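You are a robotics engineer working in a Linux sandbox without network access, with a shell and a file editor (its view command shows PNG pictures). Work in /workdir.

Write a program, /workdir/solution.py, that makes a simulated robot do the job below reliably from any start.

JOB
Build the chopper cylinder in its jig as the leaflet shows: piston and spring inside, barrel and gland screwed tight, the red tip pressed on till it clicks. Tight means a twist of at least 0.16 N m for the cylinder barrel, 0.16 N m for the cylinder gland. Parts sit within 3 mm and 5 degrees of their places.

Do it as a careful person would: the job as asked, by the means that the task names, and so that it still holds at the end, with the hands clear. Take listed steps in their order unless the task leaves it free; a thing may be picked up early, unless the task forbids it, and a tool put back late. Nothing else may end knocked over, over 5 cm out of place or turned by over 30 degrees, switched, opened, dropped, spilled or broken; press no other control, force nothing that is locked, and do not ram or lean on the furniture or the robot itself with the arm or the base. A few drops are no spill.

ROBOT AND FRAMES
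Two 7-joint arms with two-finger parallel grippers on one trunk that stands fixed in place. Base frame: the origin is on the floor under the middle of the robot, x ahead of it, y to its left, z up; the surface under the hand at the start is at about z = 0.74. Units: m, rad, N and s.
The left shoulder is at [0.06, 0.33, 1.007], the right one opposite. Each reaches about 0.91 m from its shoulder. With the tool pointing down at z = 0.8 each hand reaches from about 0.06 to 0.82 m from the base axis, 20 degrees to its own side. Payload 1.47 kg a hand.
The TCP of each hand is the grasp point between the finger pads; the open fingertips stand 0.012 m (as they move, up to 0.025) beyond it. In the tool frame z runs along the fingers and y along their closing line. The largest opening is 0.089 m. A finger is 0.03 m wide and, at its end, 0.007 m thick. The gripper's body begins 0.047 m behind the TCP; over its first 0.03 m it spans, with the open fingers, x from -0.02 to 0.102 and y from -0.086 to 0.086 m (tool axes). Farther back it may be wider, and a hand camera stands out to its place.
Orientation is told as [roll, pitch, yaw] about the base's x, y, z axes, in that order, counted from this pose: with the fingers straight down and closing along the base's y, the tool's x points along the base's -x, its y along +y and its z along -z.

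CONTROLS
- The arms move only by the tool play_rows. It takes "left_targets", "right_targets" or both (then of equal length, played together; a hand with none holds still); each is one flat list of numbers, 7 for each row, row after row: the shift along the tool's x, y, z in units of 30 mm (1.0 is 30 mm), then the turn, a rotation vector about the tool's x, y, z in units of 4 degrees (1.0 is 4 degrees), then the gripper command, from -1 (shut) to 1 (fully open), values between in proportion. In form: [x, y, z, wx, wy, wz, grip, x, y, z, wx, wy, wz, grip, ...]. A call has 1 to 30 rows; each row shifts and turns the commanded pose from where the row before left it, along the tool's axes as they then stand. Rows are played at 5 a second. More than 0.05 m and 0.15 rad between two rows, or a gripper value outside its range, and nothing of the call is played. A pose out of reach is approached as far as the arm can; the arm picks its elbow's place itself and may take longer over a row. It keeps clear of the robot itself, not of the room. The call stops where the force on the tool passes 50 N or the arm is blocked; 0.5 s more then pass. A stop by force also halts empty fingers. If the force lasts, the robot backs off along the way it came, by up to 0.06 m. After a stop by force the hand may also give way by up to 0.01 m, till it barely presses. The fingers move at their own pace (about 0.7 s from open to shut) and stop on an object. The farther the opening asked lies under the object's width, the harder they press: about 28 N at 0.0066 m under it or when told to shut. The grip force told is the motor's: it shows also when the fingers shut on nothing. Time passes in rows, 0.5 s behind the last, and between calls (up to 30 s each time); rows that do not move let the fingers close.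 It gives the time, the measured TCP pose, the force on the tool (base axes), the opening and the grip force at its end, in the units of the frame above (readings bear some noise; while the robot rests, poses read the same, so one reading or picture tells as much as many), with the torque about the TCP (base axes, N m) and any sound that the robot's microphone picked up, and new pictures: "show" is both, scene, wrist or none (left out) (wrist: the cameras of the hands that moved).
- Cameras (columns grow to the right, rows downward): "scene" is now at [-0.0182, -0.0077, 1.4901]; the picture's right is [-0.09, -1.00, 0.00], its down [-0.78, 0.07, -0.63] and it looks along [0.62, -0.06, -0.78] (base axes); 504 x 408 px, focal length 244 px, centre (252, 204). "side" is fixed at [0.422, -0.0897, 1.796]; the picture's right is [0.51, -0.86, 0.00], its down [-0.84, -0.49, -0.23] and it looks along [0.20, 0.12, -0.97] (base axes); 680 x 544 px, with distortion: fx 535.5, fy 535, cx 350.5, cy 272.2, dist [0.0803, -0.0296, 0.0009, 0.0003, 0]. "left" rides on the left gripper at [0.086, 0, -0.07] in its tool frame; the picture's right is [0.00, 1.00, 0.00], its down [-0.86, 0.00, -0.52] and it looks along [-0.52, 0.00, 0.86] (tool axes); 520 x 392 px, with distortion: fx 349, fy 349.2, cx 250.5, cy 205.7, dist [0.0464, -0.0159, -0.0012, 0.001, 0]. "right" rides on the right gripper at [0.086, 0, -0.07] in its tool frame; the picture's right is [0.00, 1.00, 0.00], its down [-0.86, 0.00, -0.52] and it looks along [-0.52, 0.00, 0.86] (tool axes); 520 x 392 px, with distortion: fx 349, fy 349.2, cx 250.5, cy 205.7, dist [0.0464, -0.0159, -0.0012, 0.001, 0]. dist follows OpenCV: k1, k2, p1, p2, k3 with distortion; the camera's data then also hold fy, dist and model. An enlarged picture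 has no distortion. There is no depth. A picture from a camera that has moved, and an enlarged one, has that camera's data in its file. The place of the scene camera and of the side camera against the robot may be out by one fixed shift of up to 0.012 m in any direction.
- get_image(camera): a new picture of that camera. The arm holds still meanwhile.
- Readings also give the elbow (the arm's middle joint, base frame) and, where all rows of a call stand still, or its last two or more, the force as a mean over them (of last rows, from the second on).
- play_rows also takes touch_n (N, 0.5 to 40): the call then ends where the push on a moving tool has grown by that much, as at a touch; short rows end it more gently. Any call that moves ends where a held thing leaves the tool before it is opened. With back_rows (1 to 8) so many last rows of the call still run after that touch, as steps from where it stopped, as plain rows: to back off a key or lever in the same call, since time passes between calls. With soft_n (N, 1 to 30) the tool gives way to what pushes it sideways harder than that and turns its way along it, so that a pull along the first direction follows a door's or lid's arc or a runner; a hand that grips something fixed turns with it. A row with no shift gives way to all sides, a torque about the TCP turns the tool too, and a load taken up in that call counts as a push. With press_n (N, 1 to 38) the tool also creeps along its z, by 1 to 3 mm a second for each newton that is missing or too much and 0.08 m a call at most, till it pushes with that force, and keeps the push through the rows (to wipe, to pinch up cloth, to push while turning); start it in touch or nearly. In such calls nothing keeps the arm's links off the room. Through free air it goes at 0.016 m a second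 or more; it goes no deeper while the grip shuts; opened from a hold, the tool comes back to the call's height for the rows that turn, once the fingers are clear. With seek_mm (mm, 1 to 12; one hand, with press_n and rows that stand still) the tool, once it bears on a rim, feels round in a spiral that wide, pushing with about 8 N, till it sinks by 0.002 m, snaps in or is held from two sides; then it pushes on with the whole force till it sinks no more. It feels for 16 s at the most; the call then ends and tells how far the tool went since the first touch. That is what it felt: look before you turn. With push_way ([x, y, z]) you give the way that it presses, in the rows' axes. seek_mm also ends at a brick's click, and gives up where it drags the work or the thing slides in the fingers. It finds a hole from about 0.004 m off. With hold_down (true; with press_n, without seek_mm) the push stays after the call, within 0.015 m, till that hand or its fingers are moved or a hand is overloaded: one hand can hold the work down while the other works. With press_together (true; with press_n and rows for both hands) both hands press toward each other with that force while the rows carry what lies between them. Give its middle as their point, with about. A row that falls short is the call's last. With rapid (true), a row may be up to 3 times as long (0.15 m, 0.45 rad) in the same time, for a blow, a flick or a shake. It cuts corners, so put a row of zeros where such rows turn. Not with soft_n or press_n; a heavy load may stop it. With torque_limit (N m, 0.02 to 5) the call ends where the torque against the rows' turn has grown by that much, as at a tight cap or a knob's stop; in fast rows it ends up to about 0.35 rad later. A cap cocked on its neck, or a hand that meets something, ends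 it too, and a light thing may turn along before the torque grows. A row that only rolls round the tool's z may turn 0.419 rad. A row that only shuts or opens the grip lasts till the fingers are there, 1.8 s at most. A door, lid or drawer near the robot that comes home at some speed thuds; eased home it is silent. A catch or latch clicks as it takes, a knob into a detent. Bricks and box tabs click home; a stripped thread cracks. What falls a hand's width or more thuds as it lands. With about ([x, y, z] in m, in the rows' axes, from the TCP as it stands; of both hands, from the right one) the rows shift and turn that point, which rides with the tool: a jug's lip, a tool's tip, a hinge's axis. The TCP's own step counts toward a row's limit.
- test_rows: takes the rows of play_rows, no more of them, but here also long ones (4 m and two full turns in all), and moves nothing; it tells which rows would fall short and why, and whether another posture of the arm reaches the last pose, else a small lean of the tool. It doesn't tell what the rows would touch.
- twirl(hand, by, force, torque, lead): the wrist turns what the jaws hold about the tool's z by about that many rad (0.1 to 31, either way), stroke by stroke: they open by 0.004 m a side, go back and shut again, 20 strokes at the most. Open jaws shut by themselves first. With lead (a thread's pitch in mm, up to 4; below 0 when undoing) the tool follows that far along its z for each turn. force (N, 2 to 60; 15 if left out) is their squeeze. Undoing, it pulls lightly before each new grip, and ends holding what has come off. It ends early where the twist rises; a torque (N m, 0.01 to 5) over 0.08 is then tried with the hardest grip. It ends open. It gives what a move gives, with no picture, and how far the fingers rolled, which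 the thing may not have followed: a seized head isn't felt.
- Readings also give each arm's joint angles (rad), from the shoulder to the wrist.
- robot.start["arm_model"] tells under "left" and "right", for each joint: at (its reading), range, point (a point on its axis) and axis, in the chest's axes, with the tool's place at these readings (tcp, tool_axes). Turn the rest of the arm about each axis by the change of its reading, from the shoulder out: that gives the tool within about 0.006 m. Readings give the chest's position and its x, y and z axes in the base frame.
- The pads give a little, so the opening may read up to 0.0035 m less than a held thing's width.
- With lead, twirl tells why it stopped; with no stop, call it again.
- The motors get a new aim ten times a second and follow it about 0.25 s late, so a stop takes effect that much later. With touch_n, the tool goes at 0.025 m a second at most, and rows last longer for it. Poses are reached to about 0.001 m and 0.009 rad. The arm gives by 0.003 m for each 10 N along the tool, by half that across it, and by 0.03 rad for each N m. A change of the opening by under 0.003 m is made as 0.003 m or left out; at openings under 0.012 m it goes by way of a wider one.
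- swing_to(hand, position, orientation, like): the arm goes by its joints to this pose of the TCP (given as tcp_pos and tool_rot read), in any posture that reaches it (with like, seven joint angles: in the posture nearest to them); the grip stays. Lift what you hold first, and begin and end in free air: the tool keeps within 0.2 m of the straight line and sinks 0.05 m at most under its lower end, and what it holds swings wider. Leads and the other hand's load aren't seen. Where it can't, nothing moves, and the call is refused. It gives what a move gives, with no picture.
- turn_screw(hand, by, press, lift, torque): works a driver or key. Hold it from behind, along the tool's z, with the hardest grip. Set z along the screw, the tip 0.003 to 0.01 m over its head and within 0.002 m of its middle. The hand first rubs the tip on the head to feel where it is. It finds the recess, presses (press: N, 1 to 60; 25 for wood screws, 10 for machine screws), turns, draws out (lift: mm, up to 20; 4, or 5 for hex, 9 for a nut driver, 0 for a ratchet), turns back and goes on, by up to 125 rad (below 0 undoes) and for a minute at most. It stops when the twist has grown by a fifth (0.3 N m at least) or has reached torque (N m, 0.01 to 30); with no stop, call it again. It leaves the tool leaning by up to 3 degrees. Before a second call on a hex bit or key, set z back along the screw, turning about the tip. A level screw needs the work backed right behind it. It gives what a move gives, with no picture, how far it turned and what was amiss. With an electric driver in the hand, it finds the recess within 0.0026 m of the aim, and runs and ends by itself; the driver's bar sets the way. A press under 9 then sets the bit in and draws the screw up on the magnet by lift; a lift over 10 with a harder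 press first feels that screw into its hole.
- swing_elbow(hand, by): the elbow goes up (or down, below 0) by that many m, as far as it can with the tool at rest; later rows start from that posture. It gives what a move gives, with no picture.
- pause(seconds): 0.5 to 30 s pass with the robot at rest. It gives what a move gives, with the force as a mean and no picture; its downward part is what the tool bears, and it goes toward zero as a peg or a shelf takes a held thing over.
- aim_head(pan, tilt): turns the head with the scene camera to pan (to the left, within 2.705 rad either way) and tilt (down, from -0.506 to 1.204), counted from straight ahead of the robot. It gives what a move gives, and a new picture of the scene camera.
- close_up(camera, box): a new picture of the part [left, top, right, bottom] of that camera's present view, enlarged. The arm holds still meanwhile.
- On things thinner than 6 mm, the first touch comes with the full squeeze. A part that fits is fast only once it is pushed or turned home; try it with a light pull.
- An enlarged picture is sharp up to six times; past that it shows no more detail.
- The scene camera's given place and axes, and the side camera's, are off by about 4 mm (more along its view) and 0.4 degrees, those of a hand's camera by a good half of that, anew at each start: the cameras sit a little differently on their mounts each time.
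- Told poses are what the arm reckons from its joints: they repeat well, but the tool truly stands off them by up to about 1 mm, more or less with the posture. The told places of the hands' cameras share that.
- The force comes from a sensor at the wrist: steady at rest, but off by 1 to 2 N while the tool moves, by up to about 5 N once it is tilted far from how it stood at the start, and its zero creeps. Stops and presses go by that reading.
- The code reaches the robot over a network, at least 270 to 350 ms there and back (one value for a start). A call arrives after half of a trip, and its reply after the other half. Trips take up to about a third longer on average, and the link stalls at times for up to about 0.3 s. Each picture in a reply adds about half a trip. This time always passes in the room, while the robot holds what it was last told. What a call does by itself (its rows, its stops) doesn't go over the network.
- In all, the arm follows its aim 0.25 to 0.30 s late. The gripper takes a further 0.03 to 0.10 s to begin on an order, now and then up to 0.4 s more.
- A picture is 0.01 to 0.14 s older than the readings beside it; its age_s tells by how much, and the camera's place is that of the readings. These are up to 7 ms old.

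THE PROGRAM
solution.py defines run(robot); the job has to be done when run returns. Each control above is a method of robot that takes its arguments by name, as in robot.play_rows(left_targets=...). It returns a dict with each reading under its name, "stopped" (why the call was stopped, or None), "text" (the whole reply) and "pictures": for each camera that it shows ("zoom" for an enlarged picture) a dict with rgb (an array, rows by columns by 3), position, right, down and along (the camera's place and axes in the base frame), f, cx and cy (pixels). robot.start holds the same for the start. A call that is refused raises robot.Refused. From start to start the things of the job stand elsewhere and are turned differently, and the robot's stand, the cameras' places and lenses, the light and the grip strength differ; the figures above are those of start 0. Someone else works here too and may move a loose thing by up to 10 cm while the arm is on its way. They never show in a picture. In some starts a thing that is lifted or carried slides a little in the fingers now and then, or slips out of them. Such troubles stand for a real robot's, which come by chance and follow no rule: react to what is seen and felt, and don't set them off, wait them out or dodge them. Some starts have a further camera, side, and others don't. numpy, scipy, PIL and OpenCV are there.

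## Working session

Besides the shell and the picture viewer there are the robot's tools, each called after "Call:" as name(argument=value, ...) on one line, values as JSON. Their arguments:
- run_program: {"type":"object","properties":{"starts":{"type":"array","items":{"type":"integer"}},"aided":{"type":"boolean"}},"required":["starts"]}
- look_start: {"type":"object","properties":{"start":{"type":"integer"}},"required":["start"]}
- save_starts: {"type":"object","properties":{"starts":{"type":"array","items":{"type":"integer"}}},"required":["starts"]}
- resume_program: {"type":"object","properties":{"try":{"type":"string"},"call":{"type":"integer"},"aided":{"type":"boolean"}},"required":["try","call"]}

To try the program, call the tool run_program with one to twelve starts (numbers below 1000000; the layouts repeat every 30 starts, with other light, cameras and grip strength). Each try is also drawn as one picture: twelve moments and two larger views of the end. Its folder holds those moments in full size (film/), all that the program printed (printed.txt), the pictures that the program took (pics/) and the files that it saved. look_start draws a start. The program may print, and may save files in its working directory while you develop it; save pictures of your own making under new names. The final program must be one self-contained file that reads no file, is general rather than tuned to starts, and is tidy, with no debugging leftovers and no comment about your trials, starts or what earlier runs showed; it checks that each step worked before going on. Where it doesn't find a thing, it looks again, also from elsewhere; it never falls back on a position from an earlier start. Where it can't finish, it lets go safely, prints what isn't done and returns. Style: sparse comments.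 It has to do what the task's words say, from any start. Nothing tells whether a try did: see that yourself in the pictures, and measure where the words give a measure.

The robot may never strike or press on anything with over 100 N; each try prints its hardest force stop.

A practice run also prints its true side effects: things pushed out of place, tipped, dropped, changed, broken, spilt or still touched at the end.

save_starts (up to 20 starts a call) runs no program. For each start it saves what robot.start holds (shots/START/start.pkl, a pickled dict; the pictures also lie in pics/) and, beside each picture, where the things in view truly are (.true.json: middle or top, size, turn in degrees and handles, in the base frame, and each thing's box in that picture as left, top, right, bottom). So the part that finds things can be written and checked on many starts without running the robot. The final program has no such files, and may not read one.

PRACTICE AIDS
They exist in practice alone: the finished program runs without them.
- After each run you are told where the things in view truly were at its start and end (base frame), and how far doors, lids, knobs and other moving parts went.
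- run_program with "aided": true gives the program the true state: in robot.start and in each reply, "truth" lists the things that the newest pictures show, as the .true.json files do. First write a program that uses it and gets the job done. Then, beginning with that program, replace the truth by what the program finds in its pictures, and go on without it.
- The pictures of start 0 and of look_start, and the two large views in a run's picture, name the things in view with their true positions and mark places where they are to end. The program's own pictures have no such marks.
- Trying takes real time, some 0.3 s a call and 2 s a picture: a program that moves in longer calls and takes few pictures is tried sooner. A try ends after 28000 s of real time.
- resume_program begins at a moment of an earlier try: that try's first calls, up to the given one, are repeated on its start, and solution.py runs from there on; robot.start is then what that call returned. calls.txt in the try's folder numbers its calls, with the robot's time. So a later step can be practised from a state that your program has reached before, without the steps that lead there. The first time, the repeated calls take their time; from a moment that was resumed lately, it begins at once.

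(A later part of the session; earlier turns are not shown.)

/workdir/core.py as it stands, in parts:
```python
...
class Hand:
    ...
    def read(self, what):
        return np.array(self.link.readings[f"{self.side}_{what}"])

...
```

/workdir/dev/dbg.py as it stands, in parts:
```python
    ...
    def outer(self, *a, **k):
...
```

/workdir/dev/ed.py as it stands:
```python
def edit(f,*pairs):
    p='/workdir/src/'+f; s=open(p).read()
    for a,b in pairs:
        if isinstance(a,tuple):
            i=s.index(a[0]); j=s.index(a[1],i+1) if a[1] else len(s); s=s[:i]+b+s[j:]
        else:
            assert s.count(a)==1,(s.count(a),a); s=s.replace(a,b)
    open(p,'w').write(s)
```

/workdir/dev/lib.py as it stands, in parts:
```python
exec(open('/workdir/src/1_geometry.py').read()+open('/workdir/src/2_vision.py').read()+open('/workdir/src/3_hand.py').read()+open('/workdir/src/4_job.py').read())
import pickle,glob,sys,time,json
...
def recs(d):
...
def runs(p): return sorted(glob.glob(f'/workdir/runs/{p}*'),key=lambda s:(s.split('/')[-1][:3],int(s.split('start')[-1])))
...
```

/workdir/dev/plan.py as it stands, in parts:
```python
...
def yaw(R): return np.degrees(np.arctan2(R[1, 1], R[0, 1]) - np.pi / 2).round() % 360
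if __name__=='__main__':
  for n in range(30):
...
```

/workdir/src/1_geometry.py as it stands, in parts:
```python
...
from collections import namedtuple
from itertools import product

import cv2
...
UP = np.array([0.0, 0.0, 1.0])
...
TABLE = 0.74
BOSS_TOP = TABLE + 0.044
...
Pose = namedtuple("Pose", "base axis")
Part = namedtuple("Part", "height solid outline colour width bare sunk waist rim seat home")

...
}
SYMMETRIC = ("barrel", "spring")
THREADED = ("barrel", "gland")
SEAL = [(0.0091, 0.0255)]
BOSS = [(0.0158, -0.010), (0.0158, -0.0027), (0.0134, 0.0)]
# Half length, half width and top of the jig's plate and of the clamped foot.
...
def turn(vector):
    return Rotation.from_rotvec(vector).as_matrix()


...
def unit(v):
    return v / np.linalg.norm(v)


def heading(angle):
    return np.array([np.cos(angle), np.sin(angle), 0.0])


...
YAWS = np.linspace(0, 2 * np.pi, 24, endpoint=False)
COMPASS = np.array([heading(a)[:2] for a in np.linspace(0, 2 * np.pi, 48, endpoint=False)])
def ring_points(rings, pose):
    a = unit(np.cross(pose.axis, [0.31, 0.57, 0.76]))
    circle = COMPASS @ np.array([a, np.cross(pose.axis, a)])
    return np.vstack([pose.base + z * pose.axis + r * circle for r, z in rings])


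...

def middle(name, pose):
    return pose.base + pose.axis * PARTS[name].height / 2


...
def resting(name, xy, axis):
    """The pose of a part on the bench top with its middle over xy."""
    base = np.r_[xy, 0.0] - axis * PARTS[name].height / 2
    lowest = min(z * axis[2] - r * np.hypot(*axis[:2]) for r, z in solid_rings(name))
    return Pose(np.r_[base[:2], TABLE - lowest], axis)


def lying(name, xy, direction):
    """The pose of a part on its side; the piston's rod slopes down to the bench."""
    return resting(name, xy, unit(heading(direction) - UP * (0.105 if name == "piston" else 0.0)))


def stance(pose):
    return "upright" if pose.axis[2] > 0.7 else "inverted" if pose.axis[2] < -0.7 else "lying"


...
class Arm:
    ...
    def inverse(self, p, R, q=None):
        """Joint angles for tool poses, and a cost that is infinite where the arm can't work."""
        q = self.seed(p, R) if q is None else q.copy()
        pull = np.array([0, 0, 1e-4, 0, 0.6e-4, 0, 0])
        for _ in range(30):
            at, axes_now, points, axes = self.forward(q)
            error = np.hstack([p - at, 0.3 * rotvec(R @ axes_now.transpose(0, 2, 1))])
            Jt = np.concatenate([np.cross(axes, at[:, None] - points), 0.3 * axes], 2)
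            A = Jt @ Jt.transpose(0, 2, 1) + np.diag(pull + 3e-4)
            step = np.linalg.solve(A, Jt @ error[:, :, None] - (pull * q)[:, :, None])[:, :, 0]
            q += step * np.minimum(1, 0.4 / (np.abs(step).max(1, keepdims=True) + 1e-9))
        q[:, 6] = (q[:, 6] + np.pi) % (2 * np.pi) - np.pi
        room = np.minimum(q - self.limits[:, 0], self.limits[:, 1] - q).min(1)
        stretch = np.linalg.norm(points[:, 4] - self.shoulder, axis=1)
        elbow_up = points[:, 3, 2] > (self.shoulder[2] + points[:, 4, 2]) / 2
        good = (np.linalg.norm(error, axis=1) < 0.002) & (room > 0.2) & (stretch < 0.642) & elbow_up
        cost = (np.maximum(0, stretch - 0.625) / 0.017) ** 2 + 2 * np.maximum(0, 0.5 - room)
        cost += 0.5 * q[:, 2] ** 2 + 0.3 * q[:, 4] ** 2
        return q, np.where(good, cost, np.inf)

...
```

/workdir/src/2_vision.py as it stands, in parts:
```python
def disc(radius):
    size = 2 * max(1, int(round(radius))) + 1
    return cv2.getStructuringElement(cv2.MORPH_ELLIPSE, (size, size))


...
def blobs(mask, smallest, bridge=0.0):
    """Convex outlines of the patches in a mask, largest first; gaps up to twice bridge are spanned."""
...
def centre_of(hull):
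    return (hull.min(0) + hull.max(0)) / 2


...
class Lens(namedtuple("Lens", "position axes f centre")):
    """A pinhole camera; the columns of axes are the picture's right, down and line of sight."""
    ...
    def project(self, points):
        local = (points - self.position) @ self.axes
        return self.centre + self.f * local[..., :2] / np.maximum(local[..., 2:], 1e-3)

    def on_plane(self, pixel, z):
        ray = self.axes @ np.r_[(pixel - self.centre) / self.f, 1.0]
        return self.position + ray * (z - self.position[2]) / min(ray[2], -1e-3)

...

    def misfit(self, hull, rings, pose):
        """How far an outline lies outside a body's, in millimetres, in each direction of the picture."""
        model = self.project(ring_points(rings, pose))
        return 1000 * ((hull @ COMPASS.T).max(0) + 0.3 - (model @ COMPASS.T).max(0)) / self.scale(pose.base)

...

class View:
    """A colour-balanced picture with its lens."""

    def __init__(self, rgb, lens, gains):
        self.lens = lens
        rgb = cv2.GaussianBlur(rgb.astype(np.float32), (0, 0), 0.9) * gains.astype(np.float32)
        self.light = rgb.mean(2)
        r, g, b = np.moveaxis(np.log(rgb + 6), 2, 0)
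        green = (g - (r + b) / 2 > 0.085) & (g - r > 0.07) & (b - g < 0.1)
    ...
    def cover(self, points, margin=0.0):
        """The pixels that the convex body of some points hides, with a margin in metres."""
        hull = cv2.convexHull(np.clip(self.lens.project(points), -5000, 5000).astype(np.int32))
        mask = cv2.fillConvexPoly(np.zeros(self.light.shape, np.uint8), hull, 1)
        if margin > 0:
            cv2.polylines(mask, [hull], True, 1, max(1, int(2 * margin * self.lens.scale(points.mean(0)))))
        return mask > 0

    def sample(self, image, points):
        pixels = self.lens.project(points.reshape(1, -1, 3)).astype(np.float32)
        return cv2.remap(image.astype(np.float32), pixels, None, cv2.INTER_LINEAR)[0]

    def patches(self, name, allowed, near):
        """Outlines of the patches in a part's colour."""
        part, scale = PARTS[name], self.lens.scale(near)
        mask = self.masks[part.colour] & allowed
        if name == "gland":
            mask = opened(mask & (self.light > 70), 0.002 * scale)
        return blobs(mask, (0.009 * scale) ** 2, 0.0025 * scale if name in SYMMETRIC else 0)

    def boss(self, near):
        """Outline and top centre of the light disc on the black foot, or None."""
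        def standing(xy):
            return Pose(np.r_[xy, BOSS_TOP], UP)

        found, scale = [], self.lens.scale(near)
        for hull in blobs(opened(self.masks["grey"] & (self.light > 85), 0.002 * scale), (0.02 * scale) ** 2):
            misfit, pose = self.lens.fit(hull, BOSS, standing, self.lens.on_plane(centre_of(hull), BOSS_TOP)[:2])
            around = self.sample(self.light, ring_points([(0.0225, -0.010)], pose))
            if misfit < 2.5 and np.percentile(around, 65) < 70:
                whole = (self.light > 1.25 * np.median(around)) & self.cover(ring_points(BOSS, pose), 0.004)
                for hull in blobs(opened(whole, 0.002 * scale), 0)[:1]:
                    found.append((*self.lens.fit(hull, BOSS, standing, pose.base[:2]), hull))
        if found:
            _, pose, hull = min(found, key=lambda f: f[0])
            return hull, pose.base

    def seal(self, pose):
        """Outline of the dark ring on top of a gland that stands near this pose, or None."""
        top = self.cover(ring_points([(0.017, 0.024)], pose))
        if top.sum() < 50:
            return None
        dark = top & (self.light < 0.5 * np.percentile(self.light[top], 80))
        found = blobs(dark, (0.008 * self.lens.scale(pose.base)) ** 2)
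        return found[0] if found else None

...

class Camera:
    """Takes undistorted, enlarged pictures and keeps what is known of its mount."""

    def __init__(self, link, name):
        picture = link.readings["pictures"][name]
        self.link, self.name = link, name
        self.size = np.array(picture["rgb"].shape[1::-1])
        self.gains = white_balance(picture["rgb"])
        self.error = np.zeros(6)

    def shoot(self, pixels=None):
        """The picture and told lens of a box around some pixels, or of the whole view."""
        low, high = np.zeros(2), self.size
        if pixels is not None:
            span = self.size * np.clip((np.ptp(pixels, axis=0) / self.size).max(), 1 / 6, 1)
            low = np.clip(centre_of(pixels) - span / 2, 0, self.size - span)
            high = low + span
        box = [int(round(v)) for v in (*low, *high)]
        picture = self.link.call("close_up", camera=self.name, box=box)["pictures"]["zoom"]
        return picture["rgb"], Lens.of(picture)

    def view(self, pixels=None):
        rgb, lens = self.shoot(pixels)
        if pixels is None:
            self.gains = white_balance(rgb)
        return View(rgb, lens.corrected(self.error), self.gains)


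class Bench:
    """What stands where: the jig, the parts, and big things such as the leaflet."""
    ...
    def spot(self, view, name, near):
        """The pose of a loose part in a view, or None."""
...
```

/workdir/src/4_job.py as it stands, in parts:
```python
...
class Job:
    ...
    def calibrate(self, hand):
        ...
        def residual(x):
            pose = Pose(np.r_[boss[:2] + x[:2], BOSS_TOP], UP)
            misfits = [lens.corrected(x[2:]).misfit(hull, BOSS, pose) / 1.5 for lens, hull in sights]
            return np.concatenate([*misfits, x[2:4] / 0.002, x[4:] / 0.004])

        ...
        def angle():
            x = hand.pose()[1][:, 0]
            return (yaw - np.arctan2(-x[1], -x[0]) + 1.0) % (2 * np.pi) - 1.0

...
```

View /workdir/m.png

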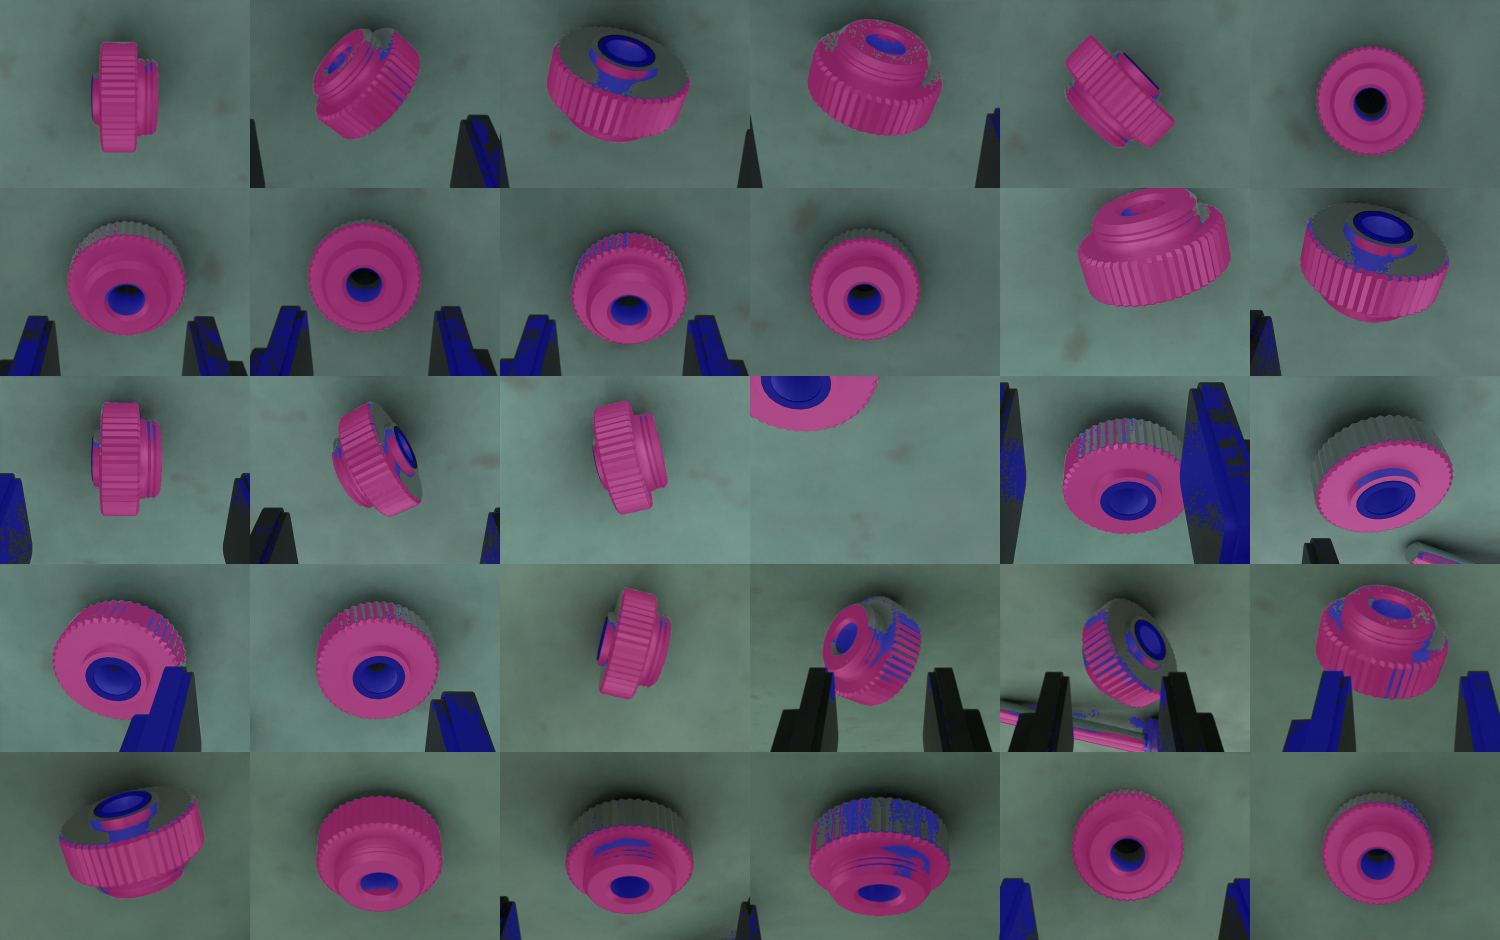

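```bash
cd /workdir; cat > /tmp/e.py <<'E'
exec(open('dev/ed.py').read())
edit('1_geometry.py',
('from itertools import product\n','from functools import partial\nfrom itertools import product\n'),
(('Part = namedtuple','SYMMETRIC ='),
'''Part = namedtuple("Part", "height solid colour outline dim eyes width bare sunk waist rim seat home")

# solid: (radius, from, to) cylinders along the axis. outline: (radius, height) rings that bound the colour.
# dim: up to this height it mirrors the bench. eyes: radii of the dark spots in its base and top.
# width: across the grip. bare, sunk: length left free under the fingers, as a rule and at the least.
# waist: where it is taken when it lies.
# rim, seat, home: height of its base over the boss as it enters, as it is let go, and in the end.
PARTS = {
    "barrel": Part(0.070, [(0.020, 0, 0.070)],
                   "blue", [(0.0198, 0.0005), (0.0198, 0.0695)], 0.0, None,
                   0.040, 0.044, 0.006, 0.035, 0.0, -0.005, -0.010),
    "piston": Part(0.104, [(0.0155, 0, 0.014), (0.006, 0.014, 0.104)],
                   "yellow", [(0.0156, 0.0005), (0.0156, 0.0135)], 0.0095, None,
                   0.012, 0.078, 0.066, 0.045, 0.060, 0.0, 0.0),
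    "spring": Part(0.036, [(0.014, 0, 0.036)],
                   "yellow", [(0.0139, 0.0012), (0.0139, 0.0348)], 0.0, None,
                   0.028, 0.018, 0.016, 0.018, 0.060, 0.045, 0.014),
    "gland": Part(0.0255, [(0.0155, 0, 0.008), (0.022, 0.008, 0.0255)],
                  "grey", [(0.015, 0.0), (0.0217, 0.0085), (0.0217, 0.022), (0.011, 0.025)], 0.015, (0.0066, 0.0091),
                  0.0424, 0.007, 0.004, 0.015, 0.104, 0.057, 0.052),
    "tip": Part(0.018, [(0.011, 0, 0.018)],
                "red", [(0.0109, 0.0005), (0.0109, 0.0153), (0.0101, 0.0172), (0.0082, 0.018)], 0.0017, (0.0062, 0.0),
                0.022, 0.003, -0.012, 0.009, 0.104, 0.100, 0.094),
}
'''),
('SEAL = [(0.0091, 0.0255)]\n',''),
('''def middle(name, pose):
    return pose.base + pose.axis * PARTS[name].height / 2
''','''def outline(name, pose):
    return np.maximum(ring_points(PARTS[name].outline, pose), [-np.inf, -np.inf, TABLE + PARTS[name].dim])


def middle(name, pose):
    return pose.base + pose.axis * PARTS[name].height / 2


def apart(name, pose, other):
    return np.linalg.norm(middle(name, pose) - middle(name, other))
'''),
('''        good = (np.linalg.norm(error, axis=1) < 0.002) & (room > 0.2) & (stretch < 0.642) & elbow_up
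''','''        off_body = (points[:, 4, 0] > 0.22) & (np.hypot(*(points[:, 4] - self.shoulder * [1, -1, 1]).T[:2]) > 0.32)
        good = (np.linalg.norm(error, axis=1) < 0.002) & (room > 0.2) & (stretch < 0.642) & elbow_up & off_body
'''),
)
edit('2_vision.py',
(('    def misfit(self','class View'),'''    def misfit(self, hull, points):
        """How far an outline lies outside that of some points, in millimetres, in each direction of the picture."""
        model = self.project(points)
        return 1000 * ((hull @ COMPASS.T).max(0) + 0.3 - (model @ COMPASS.T).max(0)) / self.scale(points.mean(0))

    def fit(self, hull, body, pose_of, guess):
        """The mean misfit and the pose_of(parameters) at which the points of body(pose) match an outline best."""
        def residual(step):
            return self.misfit(hull, body(pose_of(guess + step)))

        grain = max(0.3, 700 / self.scale(pose_of(guess).base))
        step = least_squares(residual, 0 * guess, loss="soft_l1", f_scale=grain, x_scale="jac", max_nfev=25).x
        return np.abs(residual(step)).mean(), pose_of(guess + step)


'''),
('''        return blobs(mask, (0.009 * scale) ** 2, 0.0025 * scale if name in SYMMETRIC else 0)
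''','''        bridges = {"barrel": [0.0025], "spring": [0.0025], "piston": [0, 0.003]}.get(name, [0])
        return [hull for bridge in bridges for hull in blobs(mask, (0.009 * scale) ** 2, bridge * scale)]
'''),
('''        found, scale = [], self.lens.scale(near)
''','''        found, scale, body = [], self.lens.scale(near), partial(ring_points, BOSS)
'''),
('self.lens.fit(hull, BOSS, standing, self.lens','self.lens.fit(hull, body, standing, self.lens'),
('self.cover(ring_points(BOSS, pose), 0.004)','self.cover(body(pose), 0.004)'),
('self.lens.fit(hull, BOSS, standing, pose.base','self.lens.fit(hull, body, standing, pose.base'),
(('    def seal(self','class Camera'),'''    def eye(self, name, pose):
        """Checks a pose by the dark spot in the end that faces the camera; gives a penalty and a better pose."""
        part, facing = PARTS[name], pose.axis @ unit(self.lens.position - middle(name, pose))
        radius, z = (part.eyes[1], part.height) if facing > 0 else (part.eyes[0], 0.0)
        end = self.cover(ring_points([(0.4 * part.width, z)], pose))
        if abs(facing) < 0.35 or end.sum() < 50:
            return 0.1, pose
        scale = self.lens.scale(pose.base + z * pose.axis)
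        spots = blobs(end & (self.light < 0.55 * np.percentile(self.light[end], 80)), (0.005 * scale) ** 2)
        seen = np.ptp(spots[0] @ COMPASS.T, axis=0).max() / 2 / scale if spots else 0.0
        if name == "gland" and abs(seen - radius) < 0.0012:
            pose = self.lens.fit(spots[0], partial(ring_points, [(radius, z)]),
                                 lambda x: resting(name, x, pose.axis), middle(name, pose)[:2])[1]
        return np.clip(abs(seen - radius) / (0.001 if name == "gland" else 0.005) - 0.5, 0, 1.5), pose

    def rod_direction(self, head):
        """The direction in which a bright rod lies from a piston's head at this place, or None."""
        angles = np.radians(np.arange(360))
        along, across = np.array(list(product(np.arange(0.02, 0.095, 0.005), (-0.004, -0.002, 0, 0.002, 0.004)))).T
        points = np.array([head + np.outer(along, heading(a) - 0.105 * UP) + np.outer(across, heading(a + np.pi / 2))
                           for a in angles])
        score = self.sample(~self.masks["green"] & (self.light > 70), points).reshape(360, -1).mean(1)
        near = (score > score.max() - 0.1) & (np.cos(angles - angles[np.argmax(score)]) > 0.97)
        return np.angle(np.exp(1j * angles[near]).sum()) if score.max() > 0.6 else None

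    def explain(self, name, hull):
        """The misfit and the resting pose of a part that explain an outline best."""
        part, body = PARTS[name], partial(outline, name)
        standing = self.lens.on_plane(centre_of(hull), body(resting(name, (0, 0), UP))[:, 2].mean())[:2]
        fits = [self.lens.fit(hull, body, partial(resting, name, axis=axis), standing)
                for axis in ((UP, -UP) if part.eyes else (UP,))]
        centre = self.lens.on_plane(centre_of(hull), TABLE + max(part.solid)[0])
        if name == "piston":
            way = self.rod_direction(centre)
            if way is not None:
                guess = (centre + 0.045 * heading(way))[:2]
                fits.append(self.lens.fit(hull, body, partial(lying, name, direction=way), guess))
        else:
            def fallen(x):
                return lying(name, x[:2], x[2])

            guess = min((np.r_[centre[:2], a] for a in YAWS),
                        key=lambda x: np.abs(self.lens.misfit(hull, body(fallen(x)))).mean())
            fits += [self.lens.fit(hull, body, fallen, guess + [0, 0, a]) for a in ((0, np.pi) if part.eyes else (0,))]
        if part.eyes:
            checks = [self.eye(name, pose) for _, pose in fits]
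            fits = [(misfit + penalty, pose) for (misfit, _), (penalty, pose) in zip(fits, checks)]
        return min(fits, key=lambda f: f[0])


'''),
)
edit('4_job.py',
('misfit(hull, BOSS, pose) / 1.5','misfit(hull, ring_points(BOSS, pose)) / 1.5'),
)
E
python3 /tmp/e.py; cd dev; cat > cls.py <<'E'
exec(open('lib.py').read())
import re
from multiprocessing import Pool
def bench_for(r):
    b=Bench(); b.boss=np.array([2.,2,BOSS_TOP]); b.jig_axes=np.eye(3)
    if 'foot' in r['T']: b.boss=np.r_[np.array(r['T']['foot']['centre'][:2])+[.0065,0],BOSS_TOP]; b.jig_axes=turn(UP*np.pi/2)
    b.map=Lens(np.array([0,0,1.5]),np.array([[0.0,-1,0],[-1,0,0],[0,0,-1]]),608,np.array([448,880.])); b.walls=np.ones((704,896))
    return b
def work(d):
    out=[]
    for r in recs(d):
        w=r['tag'].split()
        if not w or w[0] not in('fallen','look','measure','pick'): continue
        name=w[1] if w[0]=='fallen' else w[-1]
        if name not in r['T'] or name not in sys.argv[2].split(','): continue
        t=r['T'][name]; c=np.array(t['centre']); v=view(r); b=bench_for(r); b.parts[name]=resting(name,c[:2],UP)
        t0=time.time(); p=b.spot(v,name,c); t0=time.time()-t0
        want='upright' if t['tilt']<20 else 'inverted' if t['tilt']>160 else 'lying'
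        if name in SYMMETRIC and want=='inverted': want='upright'
        s=f"{r['run']} {r['n']} {name} {'wide' if r['wide'] else 'zoom'} {want}"
        if p is None: out.append((name,r['wide'],want,'none',9,s+' NONE')); continue
        e=(middle(name,p)-c)[:2]*1000; ang=''
        if w[0]=='fallen' and want=='lying':
            ax=np.array(json.loads(r['tag'][r['tag'].index('['):]))
            if abs(ax[2])<.5: ang=f"angle {np.degrees(np.angle(complex(*p.axis[:2])/complex(*ax[:2]))):.0f}"
            else: ang=f'dir {np.degrees(np.arctan2(p.axis[1],p.axis[0])):.0f}'
        h=[h for h in v.patches(name,True,c)]; m=min(v.explain(name,x)[0] for x in h[:3])
        out.append((name,r['wide'],want,stance(p),np.linalg.norm(e),s+f" -> {stance(p)} {e} {ang} misfit {m:.2f} {t0:.1f}s"))
    return out
if __name__=='__main__':
    O=sum(Pool(4).map(work,sum([runs(p) for p in sys.argv[1].split(',')],[])),[])
    for o in O:
        if o[2]!=o[3] or o[4]>2.5 or (o[2]=='lying' and o[0]!='barrel' and len(sys.argv)>3): print(o[5])
    for k in sorted({o[:3] for o in O}):
        e=[o[4] for o in O if o[:3]==k and o[3]==k[2]]; print(k,len(e),'of',sum(o[:3]==k for o in O),'rms',np.sqrt(np.mean(np.square(e))).round(2))
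E
nproc; OMP_NUM_THREADS=1 python3 cls.py 014,015,016 piston,gland,tip v
```

```text
2
015_start20 231 tip zoom upright -> upright [ 2.5  -0.31]  misfit 0.04 0.1s
016_start0 50 piston wide lying -> lying [ 0.92 -1.44] angle -2 misfit 0.82 0.2s
016_start0 51 piston zoom lying -> lying [ 0.89 -0.91] angle -1 misfit 0.48 0.2s
016_start0 53 piston zoom lying -> lying [-0.12  0.68] angle 2 misfit 0.46 0.3s
016_start0 56 piston zoom lying -> lying [ 0.64 -0.46] angle -0 misfit 0.43 0.3s
016_start0 59 piston zoom lying -> lying [2.69 2.54] angle 0 misfit 1.18 0.3s
016_start0 61 piston wide lying -> lying [1.1  1.27] angle 0 misfit 0.65 0.2s
016_start0 62 piston zoom lying -> lying [1.11 1.03] angle 0 misfit 0.45 0.1s
016_start0 79 gland wide lying -> lying [ 0.49 -0.67] angle -1 misfit 0.72 0.1s
016_start0 80 gland zoom lying -> lying [ 0.52 -0.86] angle -1 misfit 0.79 0.1s
016_start0 82 gland zoom lying NONE
016_start0 84 gland zoom lying NONE
016_start0 86 gland zoom lying -> lying [-1.31  3.54] angle 176 misfit 2.66 0.1s
016_start0 88 gland wide lying -> lying [ 0.38 -1.66] angle 0 misfit 0.80 0.0s
016_start0 89 gland zoom lying -> lying [ 0.36 -1.53] angle 0 misfit 0.67 0.0s
016_start0 105 tip zoom inverted NONE
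016_start4 37 piston wide upright -> upright [ 0.31 -3.35]  misfit 0.67 0.2s
016_start4 50 piston wide lying -> lying [ 1.2  -1.29] angle -4 misfit 3.33 0.6s
016_start4 51 piston zoom lying -> lying [ 0.67 -0.83] angle -5 misfit 0.53 0.3s
016_start4 53 piston zoom lying NONE
016_start4 55 piston zoom lying NONE
016_start4 57 piston zoom lying -> lying [ 0.79 -0.34] angle -6 misfit 0.50 0.1s
016_start4 59 piston wide lying -> lying [ 0.19 -0.36] angle -6 misfit 0.65 0.1s
016_start4 60 piston zoom lying -> lying [ 0.59 -0.59] angle -5 misfit 0.45 0.1s
016_start4 77 gland wide lying -> lying [-0.12 -1.09] angle -1 misfit 1.94 0.1s
016_start4 78 gland zoom lying NONE
016_start4 80 gland zoom lying NONE
016_start4 82 gland zoom lying -> lying [-0.4   0.01] angle -1 misfit 0.78 0.1s
016_start4 85 gland zoom lying -> lying [-0.73 -1.59] angle -3 misfit 1.26 0.1s
016_start4 87 gland wide lying -> lying [-0.51  0.46] angle -1 misfit 0.61 0.1s
016_start4 88 gland zoom lying -> lying [-0.33  0.29] angle -1 misfit 0.55 0.0s
016_start4 140 gland zoom upright NONE
016_start4 164 tip wide lying -> lying [-1.16 -0.54] dir 31 misfit 0.26 0.0s
016_start4 165 tip zoom lying -> lying [-1.32 -0.49] dir 30 misfit 0.22 0.0s
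016_start4 167 tip zoom lying -> lying [-1.89 -0.45] dir 30 misfit 0.22 0.0s
016_start4 169 tip zoom lying -> lying [-2.35 -1.55] dir -150 misfit 0.25 0.0s
016_start4 172 tip zoom lying -> lying [-1.37  0.92] dir 29 misfit 0.15 0.0s
016_start4 174 tip wide lying -> lying [-2.51 -2.25] dir -150 misfit 0.25 0.0s
016_start4 175 tip zoom lying -> lying [-2.79 -2.08] dir -151 misfit 0.24 0.0s
016_start4 206 piston wide upright -> upright [-2.24 -2.17]  misfit 0.99 0.1s
016_start11 37 piston wide upright -> upright [-1.9   1.78]  misfit 0.67 0.3s
016_start11 50 piston wide lying -> lying [-0.86 -1.8 ] angle 0 misfit 0.86 0.1s
016_start11 51 piston zoom lying -> lying [-1.25 -1.55] angle -0 misfit 0.55 0.1s
016_start11 53 piston zoom lying -> lying [-0.57 -0.5 ] angle -0 misfit 0.56 0.1s
016_start11 56 piston zoom lying -> lying [-0.98 -0.74] angle -2 misfit 0.72 0.2s
016_start11 58 piston zoom lying -> lying [ 0.85 -1.35] angle 3 misfit 0.60 0.2s
016_start11 60 piston wide lying -> lying [-0.72 -1.64] angle -1 misfit 0.87 0.2s
016_start11 61 piston zoom lying -> lying [-0.53 -1.76] angle -0 misfit 0.56 0.1s
016_start11 78 gland wide lying -> lying [-0.16  0.32] angle 1 misfit 0.83 0.2s
016_start11 79 gland zoom lying -> lying [-0.02 -0.1 ] angle 1 misfit 0.95 0.1s
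016_start11 81 gland zoom lying -> lying [1.04 0.69] angle 66 misfit 1.38 0.1s
016_start11 84 gland zoom lying NONE
016_start11 87 gland zoom lying -> inverted [-0.37 23.03] angle 0 misfit 1.50 0.2s
016_start11 89 gland wide lying -> lying [-0.76  0.54] angle 1 misfit 1.86 0.1s
016_start11 90 gland zoom lying -> lying [-0.13 -0.18] angle 1 misfit 2.35 0.1s
016_start11 93 tip wide upright -> upright [-0.25 -2.88]  misfit 0.14 0.0s
016_start11 96 tip zoom upright -> upright [-0.9  -3.59]  misfit 0.10 0.0s
016_start11 108 tip wide lying -> lying [0.04 0.16] angle -0 misfit 0.45 0.0s
016_start11 109 tip zoom lying -> lying [0.11 0.14] angle -0 misfit 0.30 0.0s
016_start11 111 tip zoom lying -> lying [ 0.14 -0.8 ] angle -0 misfit 0.32 0.0s
016_start11 114 tip zoom lying -> lying [ 1.02 -0.41] angle -0 misfit 0.29 0.0s
016_start11 117 tip zoom lying -> lying [-0.31 -0.63] angle -1 misfit 0.22 0.0s
016_start11 119 tip wide lying -> upright [ 0.01 -0.26] angle -180 misfit 0.59 0.0s
016_start11 120 tip zoom lying -> lying [ 1.23 -0.43] angle -0 misfit 0.22 0.0s
016_start11 146 gland zoom inverted -> inverted [-2.16 -2.98]  misfit 0.51 0.1s
016_start11 200 piston zoom upright -> upright [-1.28 -2.71]  misfit 0.25 0.1s
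('gland', False, 'inverted') 5 of 5 rms 2.25
('gland', False, 'lying') 9 of 15 rms 1.59
('gland', False, 'upright') 15 of 16 rms 1.29
('gland', True, 'inverted') 2 of 2 rms 1.83
('gland', True, 'lying') 6 of 6 rms 1.02
('gland', True, 'upright') 13 of 13 rms 1.3
('piston', False, 'lying') 13 of 15 rms 1.6
('piston', False, 'upright') 23 of 23 rms 1.37
('piston', True, 'lying') 6 of 6 rms 1.64
('piston', True, 'upright') 17 of 17 rms 2.09
('tip', False, 'inverted') 14 of 15 rms 0.81
('tip', False, 'lying') 10 of 10 rms 1.81
('tip', False, 'upright') 11 of 11 rms 1.68
('tip', True, 'inverted') 6 of 6 rms 0.86
('tip', True, 'lying') 3 of 4 rms 2.08
('tip', True, 'upright') 11 of 11 rms 1.39
```

```bash
cd /workdir; grep -h '^< calibrate' runs/016*/log.txt runs/015*/log.txt| cut -c1-200; grep -n -B12 -A5 '\[96\]' runs/016_start11/log.txt | cut -c1-180; cd dev; cat > y9.py <<'E'
exec(open('lib.py').read())
R={(r['run'],r['n']):r for d in runs('016') for r in recs(d)}
def profile(key,name,way,mask=None):
    r=R[key]; v=view(r); c=np.array(r['T'][name]['centre'])
    h=v.patches(name,True,c)[-1 if name!='piston' else len(blobs(v.masks['yellow'],(0.009*v.lens.scale(c))**2))]; m,p=v.explain(name,h)
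    side=unit(np.cross(p.axis,v.lens.position-c))
    zs=np.arange(-.003,PARTS[name].height+.003 if name!='piston' else .018,.0001); rs=np.arange(-.025,.025,.0001)
    pts=p.base+zs[None,:,None]*p.axis+rs[:,None,None]*side
    px=v.lens.project(pts).astype(np.float32)
    im=cv2.remap(np.ascontiguousarray(r['rgb']),px,None,cv2.INTER_CUBIC); im=(im*1.6).clip(0,255).astype(np.uint8)
    im=np.ascontiguousarray(im)
    for rr,z in PARTS[name].outline:
        for s in(-1,1): cv2.circle(im,(int((z+.003)*1e4),int((s*rr+.025)*1e4)),3,(255,255,0),-1)
    return im
ims=[profile(('016_start11',111),'tip',0),profile(('016_start4',82),'gland',0),profile(('016_start0',80),'gland',0),profile(('016_start0',62),'piston',0),profile(('016_start0',53),'piston',0)]
cv2.imwrite('/workdir/m.png',np.hstack([i[:500] for i in ims])[...,::-1])
E
python3 y9.py
```

```text
< calibrate left (0.6s) boss [0.6305 0.0495 0.784 ] error [-0.2323 -1.4736 -1.1492 -0.6911 -0.9577 -0.2746] foot [0.624, 0.05, 0.768]
< calibrate right (0.5s) boss [0.6306 0.0493 0.784 ] error [ 0.2588  2.2717  0.7237 -0.626   0.9272  0.5211] foot [0.624, 0.05, 0.768]
< calibrate left (0.6s) boss [ 0.6298 -0.0509  0.784 ] error [-1.135  -0.2229 -2.3863 -1.9593 -2.5622 -0.8673] foot [0.623, -0.05, 0.768]
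< calibrate right (0.6s) boss [ 0.6297 -0.0514  0.784 ] error [ 0.077   2.403   1.3789 -0.8526 -1.0956 -0.5771] foot [0.623, -0.05, 0.768]
< calibrate left (0.6s) boss [0.6301 0.0495 0.784 ] error [ 0.0363 -2.1907  1.1979 -0.9383 -0.0256 -0.1764] foot [0.624, 0.05, 0.768]
< calibrate right (0.6s) boss [0.6288 0.0495 0.784 ] error [-1.1     2.8661  3.4599 -2.3709 -0.146   0.377 ] foot [0.624, 0.05, 0.768]
< calibrate left (0.5s) boss [ 0.6811 -0.001   0.784 ] error [ 0.1392 -0.7668  1.0532 -3.0422  0.0425  0.6916] foot [0.673, 0.0, 0.768]
< calibrate right (0.5s) boss [ 0.6781 -0.0012  0.784 ] error [-0.5534  1.3577 -2.5774 -1.9197 -1.6324 -0.9041] foot [0.673, 0.0, 0.768]
< calibrate left (0.5s) boss [ 0.7305 -0.051   0.784 ] error [-1.231  -3.8591  8.1315 -4.9891 -0.9959  0.5817] foot [0.723, -0.05, 0.768]
< calibrate right (0.5s) boss [ 0.73   -0.0514  0.784 ] error [-1.7606  2.084   4.277  -3.1702 -0.6272  0.1482] foot [0.723, -0.05, 0.768]
< calibrate left (0.5s) boss [0.6301 0.0495 0.784 ] error [-0.0389 -2.2108  1.2145 -0.9183  0.2733  0.0527] foot [0.624, 0.05, 0.768]
< calibrate right (0.5s) boss [0.6288 0.0495 0.784 ] error [-1.079   2.8727  3.6495 -2.634  -0.1576  0.2568] foot [0.624, 0.05, 0.768]
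< calibrate left (0.5s) boss [0.6801 0.0994 0.784 ] error [ 3.7492 -1.8015 -0.3325 -0.8487  2.0359 -0.6307] foot [0.674, 0.1, 0.768]
< calibrate right (0.5s) boss [0.6794 0.0988 0.784 ] error [ 0.6135 -1.6785  3.7934 -1.966  -4.0755 -2.3708] foot [0.674, 0.1, 0.768]
< calibrate left (0.5s) boss [0.6302 0.0498 0.784 ] error [-1.9432  1.4309 -1.2709 -3.7852 -1.0951 -0.0515] foot [0.624, 0.05, 0.768]
< calibrate right (0.5s) boss [0.6298 0.0511 0.784 ] error [-0.2714 -3.4012 -3.9735  0.4     1.6356  1.4468] foot [0.624, 0.05, 0.768]
< calibrate left (0.5s) boss [0.6798 0.0996 0.784 ] error [-0.1114 -1.9746  1.6896  0.2793  0.3659  0.2931] foot [0.674, 0.1, 0.768]
< calibrate right (0.5s) boss [0.6795 0.1007 0.784 ] error [ 1.5888 -2.1102  5.7807 -0.2397 -0.5976 -1.0076] foot [0.674, 0.1, 0.768]
< calibrate left (0.5s) boss [ 0.6299 -0.0004  0.784 ] error [ 1.1462 -0.9593 -1.5546 -0.4833  2.1106  0.7815] foot [0.623, 0.0, 0.768]
< calibrate right (0.5s) boss [ 0.6296 -0.0011  0.784 ] error [ 1.7699  0.3699 -7.0803  0.3486  2.9337  1.0568] foot [0.623, 0.0, 0.768]
< calibrate left (0.6s) boss [0.6299 0.0494 0.784 ] error [ 0.9725 -1.0853 -2.8926  0.1467 -0.2885 -0.9185] foot [0.623, 0.05, 0.768]
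< calibrate right (0.5s) boss [0.6308 0.049  0.784 ] error [ 2.9858 -0.4507 -3.7883 -1.6797  3.5579  1.1015] foot [0.623, 0.05, 0.768]
132-> choose_grip tip
133-< choose_grip tip (0.2s) right yaw 75.0 lean 21.0 q [0.07 0.17 0.07 2.11 0.48 0.77 1.64]
134-      [91] 191.7 swing l n=0  p=[0.2478, 0.5486, 0.9977] F=[0.0, -0.1, 0.0] Tz=0.01 w=0.0281 
135-      [92] 194.0 swing r n=0  p=[0.5655, -0.2022, 0.8915] F=[0.8, 1.4, -0.6] Tz=0.04 w=0.058 
136-> look right tip
137-      [93] picture right look right tip
138-< look right tip (0.1s) True true [0.581, -0.153, 0.749] tilt 0 yaw 81.0 err_mm [-0.2 -2.9  0. ] axis [0. 0. 1.]
139-> choose_grip tip
140-< choose_grip tip (0.2s) right yaw 75.0 lean 21.0 q [0.07 0.18 0.07 2.1  0.48 0.77 1.64]
141-      [94] 196.2 play_ r n=2  p=[0.5674, -0.2064, 0.8916] F=[0.8, 0.8, -0.4] Tz=0.05 w=0.0379 
142-      [95] 201.2 play_ r n=4 {'touch_n': 5} p=[0.5762, -0.1707, 0.7973] F=[0.9, 0.7, -0.4] Tz=0.05 w=0.0379 
143-> measure right tip
144:      [96] picture right measure right tip
145-< measure right tip (0.0s) True true [0.581, -0.153, 0.749] tilt 0 yaw 81.0 err_mm [-0.9 -3.6  0. ] axis [0. 0. 1.]
146-      [97] 203.9 play_ r n=1 {'touch_n': 5} p=[0.5794, -0.1624, 0.7727] F=[1.0, 0.8, -0.5] Tz=0.05 w=0.0379 
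147-      [98] 205.4 play_ r n=1  p=[0.5792, -0.1625, 0.7725] F=[1.2, 0.7, -0.2] Tz=0.05 w=0.0192 
148-      [99] 207.4 play_ r n=5  p=[0.5666, -0.2058, 0.8917] F=[0.9, 0.8, -0.9] Tz=0.06 w=0.0192 
149-> put_down right
```

View /workdir/m.png

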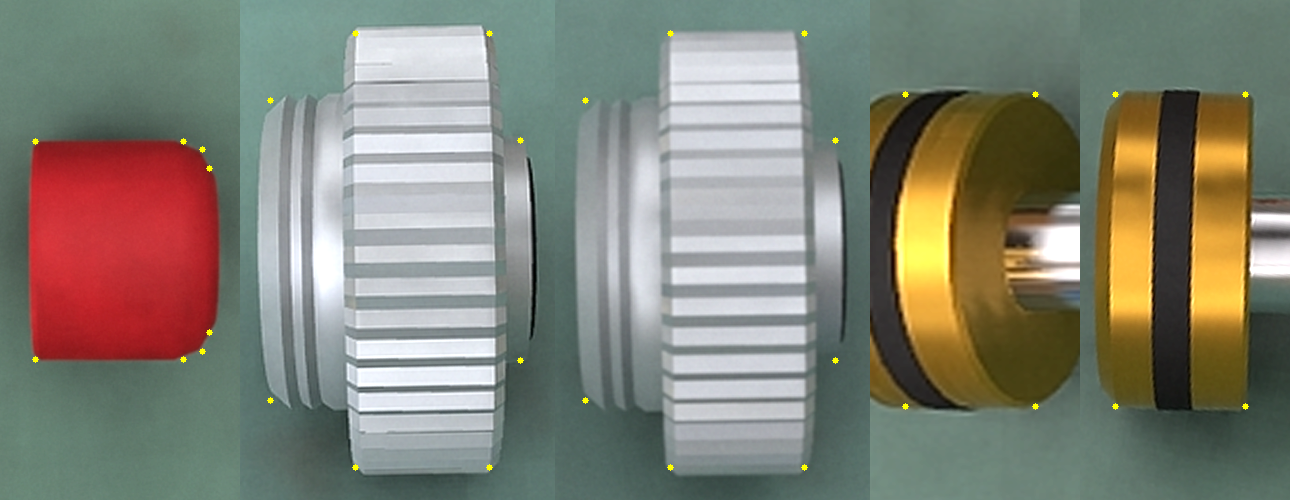

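```bash
cd /workdir; cat > /tmp/e.py <<'E'
exec(open('dev/ed.py').read())
edit('1_geometry.py',
('''def outline(name, pose):
    return np.maximum(ring_points(PARTS[name].outline, pose), [-np.inf, -np.inf, TABLE + PARTS[name].dim])
''','''def outline(name, pose, dim=0.0):
    return np.maximum(ring_points(PARTS[name].outline, pose), [-np.inf, -np.inf, TABLE + max(dim, PARTS[name].dim)])
'''))
edit('2_vision.py',
('''            guess = min((np.r_[centre[:2], a] for a in YAWS),
                        key=lambda x: np.abs(self.lens.misfit(hull, body(fallen(x)))).mean())
            fits += [self.lens.fit(hull, body, fallen, guess + [0, 0, a]) for a in ((0, np.pi) if part.eyes else (0,))]
''','''            for body in [body, partial(body, dim=DIM)] if name == "gland" else [body]:
                guesses = [np.r_[centre[:2], a] for a in YAWS]
                guess = min(guesses, key=lambda x: self.lens.misfit(hull, body(fallen(x))).std())
                fits += [self.lens.fit(hull, body, fallen, guess + [0, 0, a]) for a in (0, np.pi)[:2 if part.eyes else 1]]
'''),
('''        return np.clip(abs(seen - radius) / (0.001 if name == "gland" else 0.005) - 0.5, 0, 1.5), pose
''','''        return np.clip(abs(seen - radius) / (0.001 if name == "gland" else 0.005) - 0.5, 0, 1.5), pose
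'''),
('def disc(radius):','import os\nDIM=float(os.environ.get("DIM",0.028))\ndef disc(radius):'))
E
python3 /tmp/e.py; cd dev; for D in 0.024 0.03; do DIM=$D OMP_NUM_THREADS=1 python3 cls.py 016 gland v | cut -c1-110; done
cat > y10.py <<'E'
exec(open('lib.py').read())
for d in runs('016'):
  for r in recs(d):
    if 'tip' in r['tag'] and 'tip' in r['T'] and r['T']['tip']['tilt']==90:
        v=view(r); c=np.array(r['T']['tip']['centre']); h=v.patches('tip',True,c)[0]; out=[]
        a0=np.radians(30 if 'start4' in d else -30)
        if 'start11' in d: ax=json.loads(r['tag'][r['tag'].index('['):]); a0=np.arctan2(ax[1],ax[0])
        for a in(a0,a0+np.pi):
            m,p=v.lens.fit(h,partial(outline,'tip'),lambda x:lying('tip',x[:2],x[2]),np.r_[c[:2],a]); f=p.axis@unit(v.lens.position-c)
            z=0.018*(f>0); ring=lambda rr: np.median(v.sample(v.light,ring_points([(rr,z)],p)))
            out.append(f"m {m:.2f} facing {f:.2f} eye {v.eye('tip',p)[0]:.2f} ratio {ring(.003)/ring(.009):.2f}")
        print(r['run'],r['n'],r['wide'],*out,sep=' | ')
E
python3 y10.py
```

```text
016_start0 79 gland wide lying -> lying [ 1.16 -0.38] angle -1 misfit 0.65 0.2s
016_start0 80 gland zoom lying -> lying [ 1.29 -0.53] angle -1 misfit 0.68 0.1s
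016_start0 82 gland zoom lying NONE
016_start0 84 gland zoom lying -> lying [-0.55 -2.42] angle -5 misfit 2.05 0.1s
016_start0 86 gland zoom lying -> lying [0.29 0.06] angle -11 misfit 2.35 0.2s
016_start0 88 gland wide lying -> lying [ 0.38 -1.66] angle 0 misfit 0.80 0.1s
016_start0 89 gland zoom lying -> lying [ 0.36 -1.53] angle 0 misfit 0.67 0.2s
016_start4 77 gland wide lying -> lying [-0.12 -1.09] angle -1 misfit 1.94 0.2s
016_start4 78 gland zoom lying NONE
016_start4 80 gland zoom lying -> lying [-2.29 -1.2 ] angle -5 misfit 2.08 0.4s
016_start4 82 gland zoom lying -> lying [-0.4   0.01] angle -1 misfit 0.78 0.1s
016_start4 85 gland zoom lying -> lying [-2.08 -1.07] angle -4 misfit 0.95 0.1s
016_start4 87 gland wide lying -> lying [-0.51  0.46] angle -1 misfit 0.61 0.1s
016_start4 88 gland zoom lying -> lying [-0.33  0.29] angle -1 misfit 0.55 0.1s
016_start4 140 gland zoom upright NONE
016_start11 78 gland wide lying -> lying [0.35 0.87] angle 1 misfit 0.67 0.4s
016_start11 79 gland zoom lying -> lying [0.4  0.38] angle 1 misfit 0.77 0.1s
016_start11 81 gland zoom lying -> lying [1.04 0.69] angle 66 misfit 1.38 0.1s
016_start11 84 gland zoom lying NONE
016_start11 87 gland zoom lying -> inverted [-0.37 23.03] angle 0 misfit 1.50 0.2s
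016_start11 89 gland wide lying -> lying [-0.8   0.69] angle 1 misfit 1.31 0.2s
016_start11 90 gland zoom lying -> lying [-0.39  0.24] angle 1 misfit 1.78 0.1s
016_start11 146 gland zoom inverted -> inverted [-2.16 -2.98]  misfit 0.51 0.1s
('gland', False, 'inverted') 5 of 5 rms 2.25
('gland', False, 'lying') 11 of 15 rms 1.52
('gland', False, 'upright') 7 of 8 rms 1.35
('gland', True, 'inverted') 2 of 2 rms 1.83
('gland', True, 'lying') 6 of 6 rms 1.16
('gland', True, 'upright') 5 of 5 rms 1.32
016_start0 79 gland wide lying -> lying [ 0.49 -0.67] angle -1 misfit 0.72 0.1s
016_start0 80 gland zoom lying -> lying [ 0.52 -0.86] angle -1 misfit 0.79 0.1s
016_start0 82 gland zoom lying -> lying [4.87 4.11] angle -149 misfit 2.51 0.4s
016_start0 84 gland zoom lying -> lying [-0.94 -1.87] angle -6 misfit 1.72 0.2s
016_start0 86 gland zoom lying -> lying [ 2.33 -1.07] angle -8 misfit 2.10 0.2s
016_start0 88 gland wide lying -> lying [ 0.38 -1.66] angle 0 misfit 0.80 0.1s
016_start0 89 gland zoom lying -> lying [ 0.36 -1.53] angle 0 misfit 0.67 0.1s
016_start4 77 gland wide lying -> lying [-0.12 -1.09] angle -1 misfit 1.94 0.3s
016_start4 78 gland zoom lying NONE
016_start4 80 gland zoom lying -> lying [-2.55 -0.63] angle -5 misfit 1.77 0.2s
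016_start4 82 gland zoom lying -> lying [-0.4   0.01] angle -1 misfit 0.78 0.1s
016_start4 85 gland zoom lying -> lying [-3.65 -1.21] angle -7 misfit 1.00 0.1s
016_start4 87 gland wide lying -> lying [-0.51  0.46] angle -1 misfit 0.61 0.1s
016_start4 88 gland zoom lying -> lying [-0.33  0.29] angle -1 misfit 0.55 0.1s
016_start4 140 gland zoom upright NONE
016_start11 78 gland wide lying -> lying [1.54 1.81] angle 2 misfit 0.75 0.1s
016_start11 79 gland zoom lying -> lying [1.61 1.29] angle 2 misfit 0.83 0.1s
016_start11 81 gland zoom lying -> lying [1.04 0.69] angle 66 misfit 1.38 0.1s
016_start11 84 gland zoom lying NONE
016_start11 87 gland zoom lying -> inverted [-0.37 23.03] angle 0 misfit 1.50 0.2s
016_start11 89 gland wide lying -> lying [-0.3   1.12] angle 4 misfit 1.23 0.2s
016_start11 90 gland zoom lying -> lying [-0.13  0.72] angle 3 misfit 1.71 0.1s
016_start11 146 gland zoom inverted -> inverted [-2.16 -2.98]  misfit 0.51 0.1s
('gland', False, 'inverted') 5 of 5 rms 2.25
('gland', False, 'lying') 12 of 15 rms 2.64
('gland', False, 'upright') 7 of 8 rms 1.35
('gland', True, 'inverted') 2 of 2 rms 1.83
('gland', True, 'lying') 6 of 6 rms 1.43
('gland', True, 'upright') 5 of 5 rms 1.32
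016_start4 | 164 | True | m 0.16 facing 0.33 eye 0.10 ratio 0.86 | m 0.29 facing -0.33 eye 0.10 ratio 1.01
016_start4 | 165 | False | m 0.12 facing 0.33 eye 0.10 ratio 0.94 | m 0.32 facing -0.33 eye 0.10 ratio 1.10
016_start4 | 167 | False | m 0.12 facing -0.29 eye 0.10 ratio 1.00 | m 0.32 facing 0.29 eye 0.10 ratio 0.82
016_start4 | 169 | False | m 0.10 facing -0.39 eye 0.74 ratio 0.82 | m 0.25 facing 0.39 eye 0.00 ratio 1.16
016_start4 | 172 | False | m 0.15 facing 0.58 eye 0.00 ratio 0.83 | m 0.23 facing -0.59 eye 0.74 ratio 1.09
016_start4 | 174 | True | m 0.17 facing -0.46 eye 0.74 ratio 0.73 | m 0.25 facing 0.46 eye 0.00 ratio 0.89
016_start4 | 175 | False | m 0.14 facing -0.45 eye 0.74 ratio 0.80 | m 0.24 facing 0.45 eye 0.00 ratio 1.10
016_start11 | 108 | True | m 0.35 facing 0.20 eye 0.10 ratio 0.77 | m 0.42 facing -0.20 eye 0.10 ratio 0.89
016_start11 | 109 | False | m 0.20 facing 0.20 eye 0.10 ratio 0.83 | m 0.38 facing -0.20 eye 0.10 ratio 0.98
016_start11 | 111 | False | m 0.22 facing -0.02 eye 0.10 ratio 1.01 | m 0.44 facing 0.02 eye 0.10 ratio 0.88
016_start11 | 114 | False | m 0.19 facing -0.28 eye 0.10 ratio 1.08 | m 0.35 facing 0.27 eye 0.10 ratio 0.97
016_start11 | 117 | False | m 0.22 facing 0.37 eye 0.00 ratio 0.85 | m 0.33 facing -0.37 eye 0.74 ratio 1.01
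016_start11 | 119 | True | m 0.36 facing -0.56 eye 0.74 ratio 0.59 | m 0.39 facing 0.56 eye 0.60 ratio 0.71
016_start11 | 120 | False | m 0.22 facing -0.56 eye 0.00 ratio 0.58 | m 0.28 facing 0.56 eye 0.72 ratio 0.67
```

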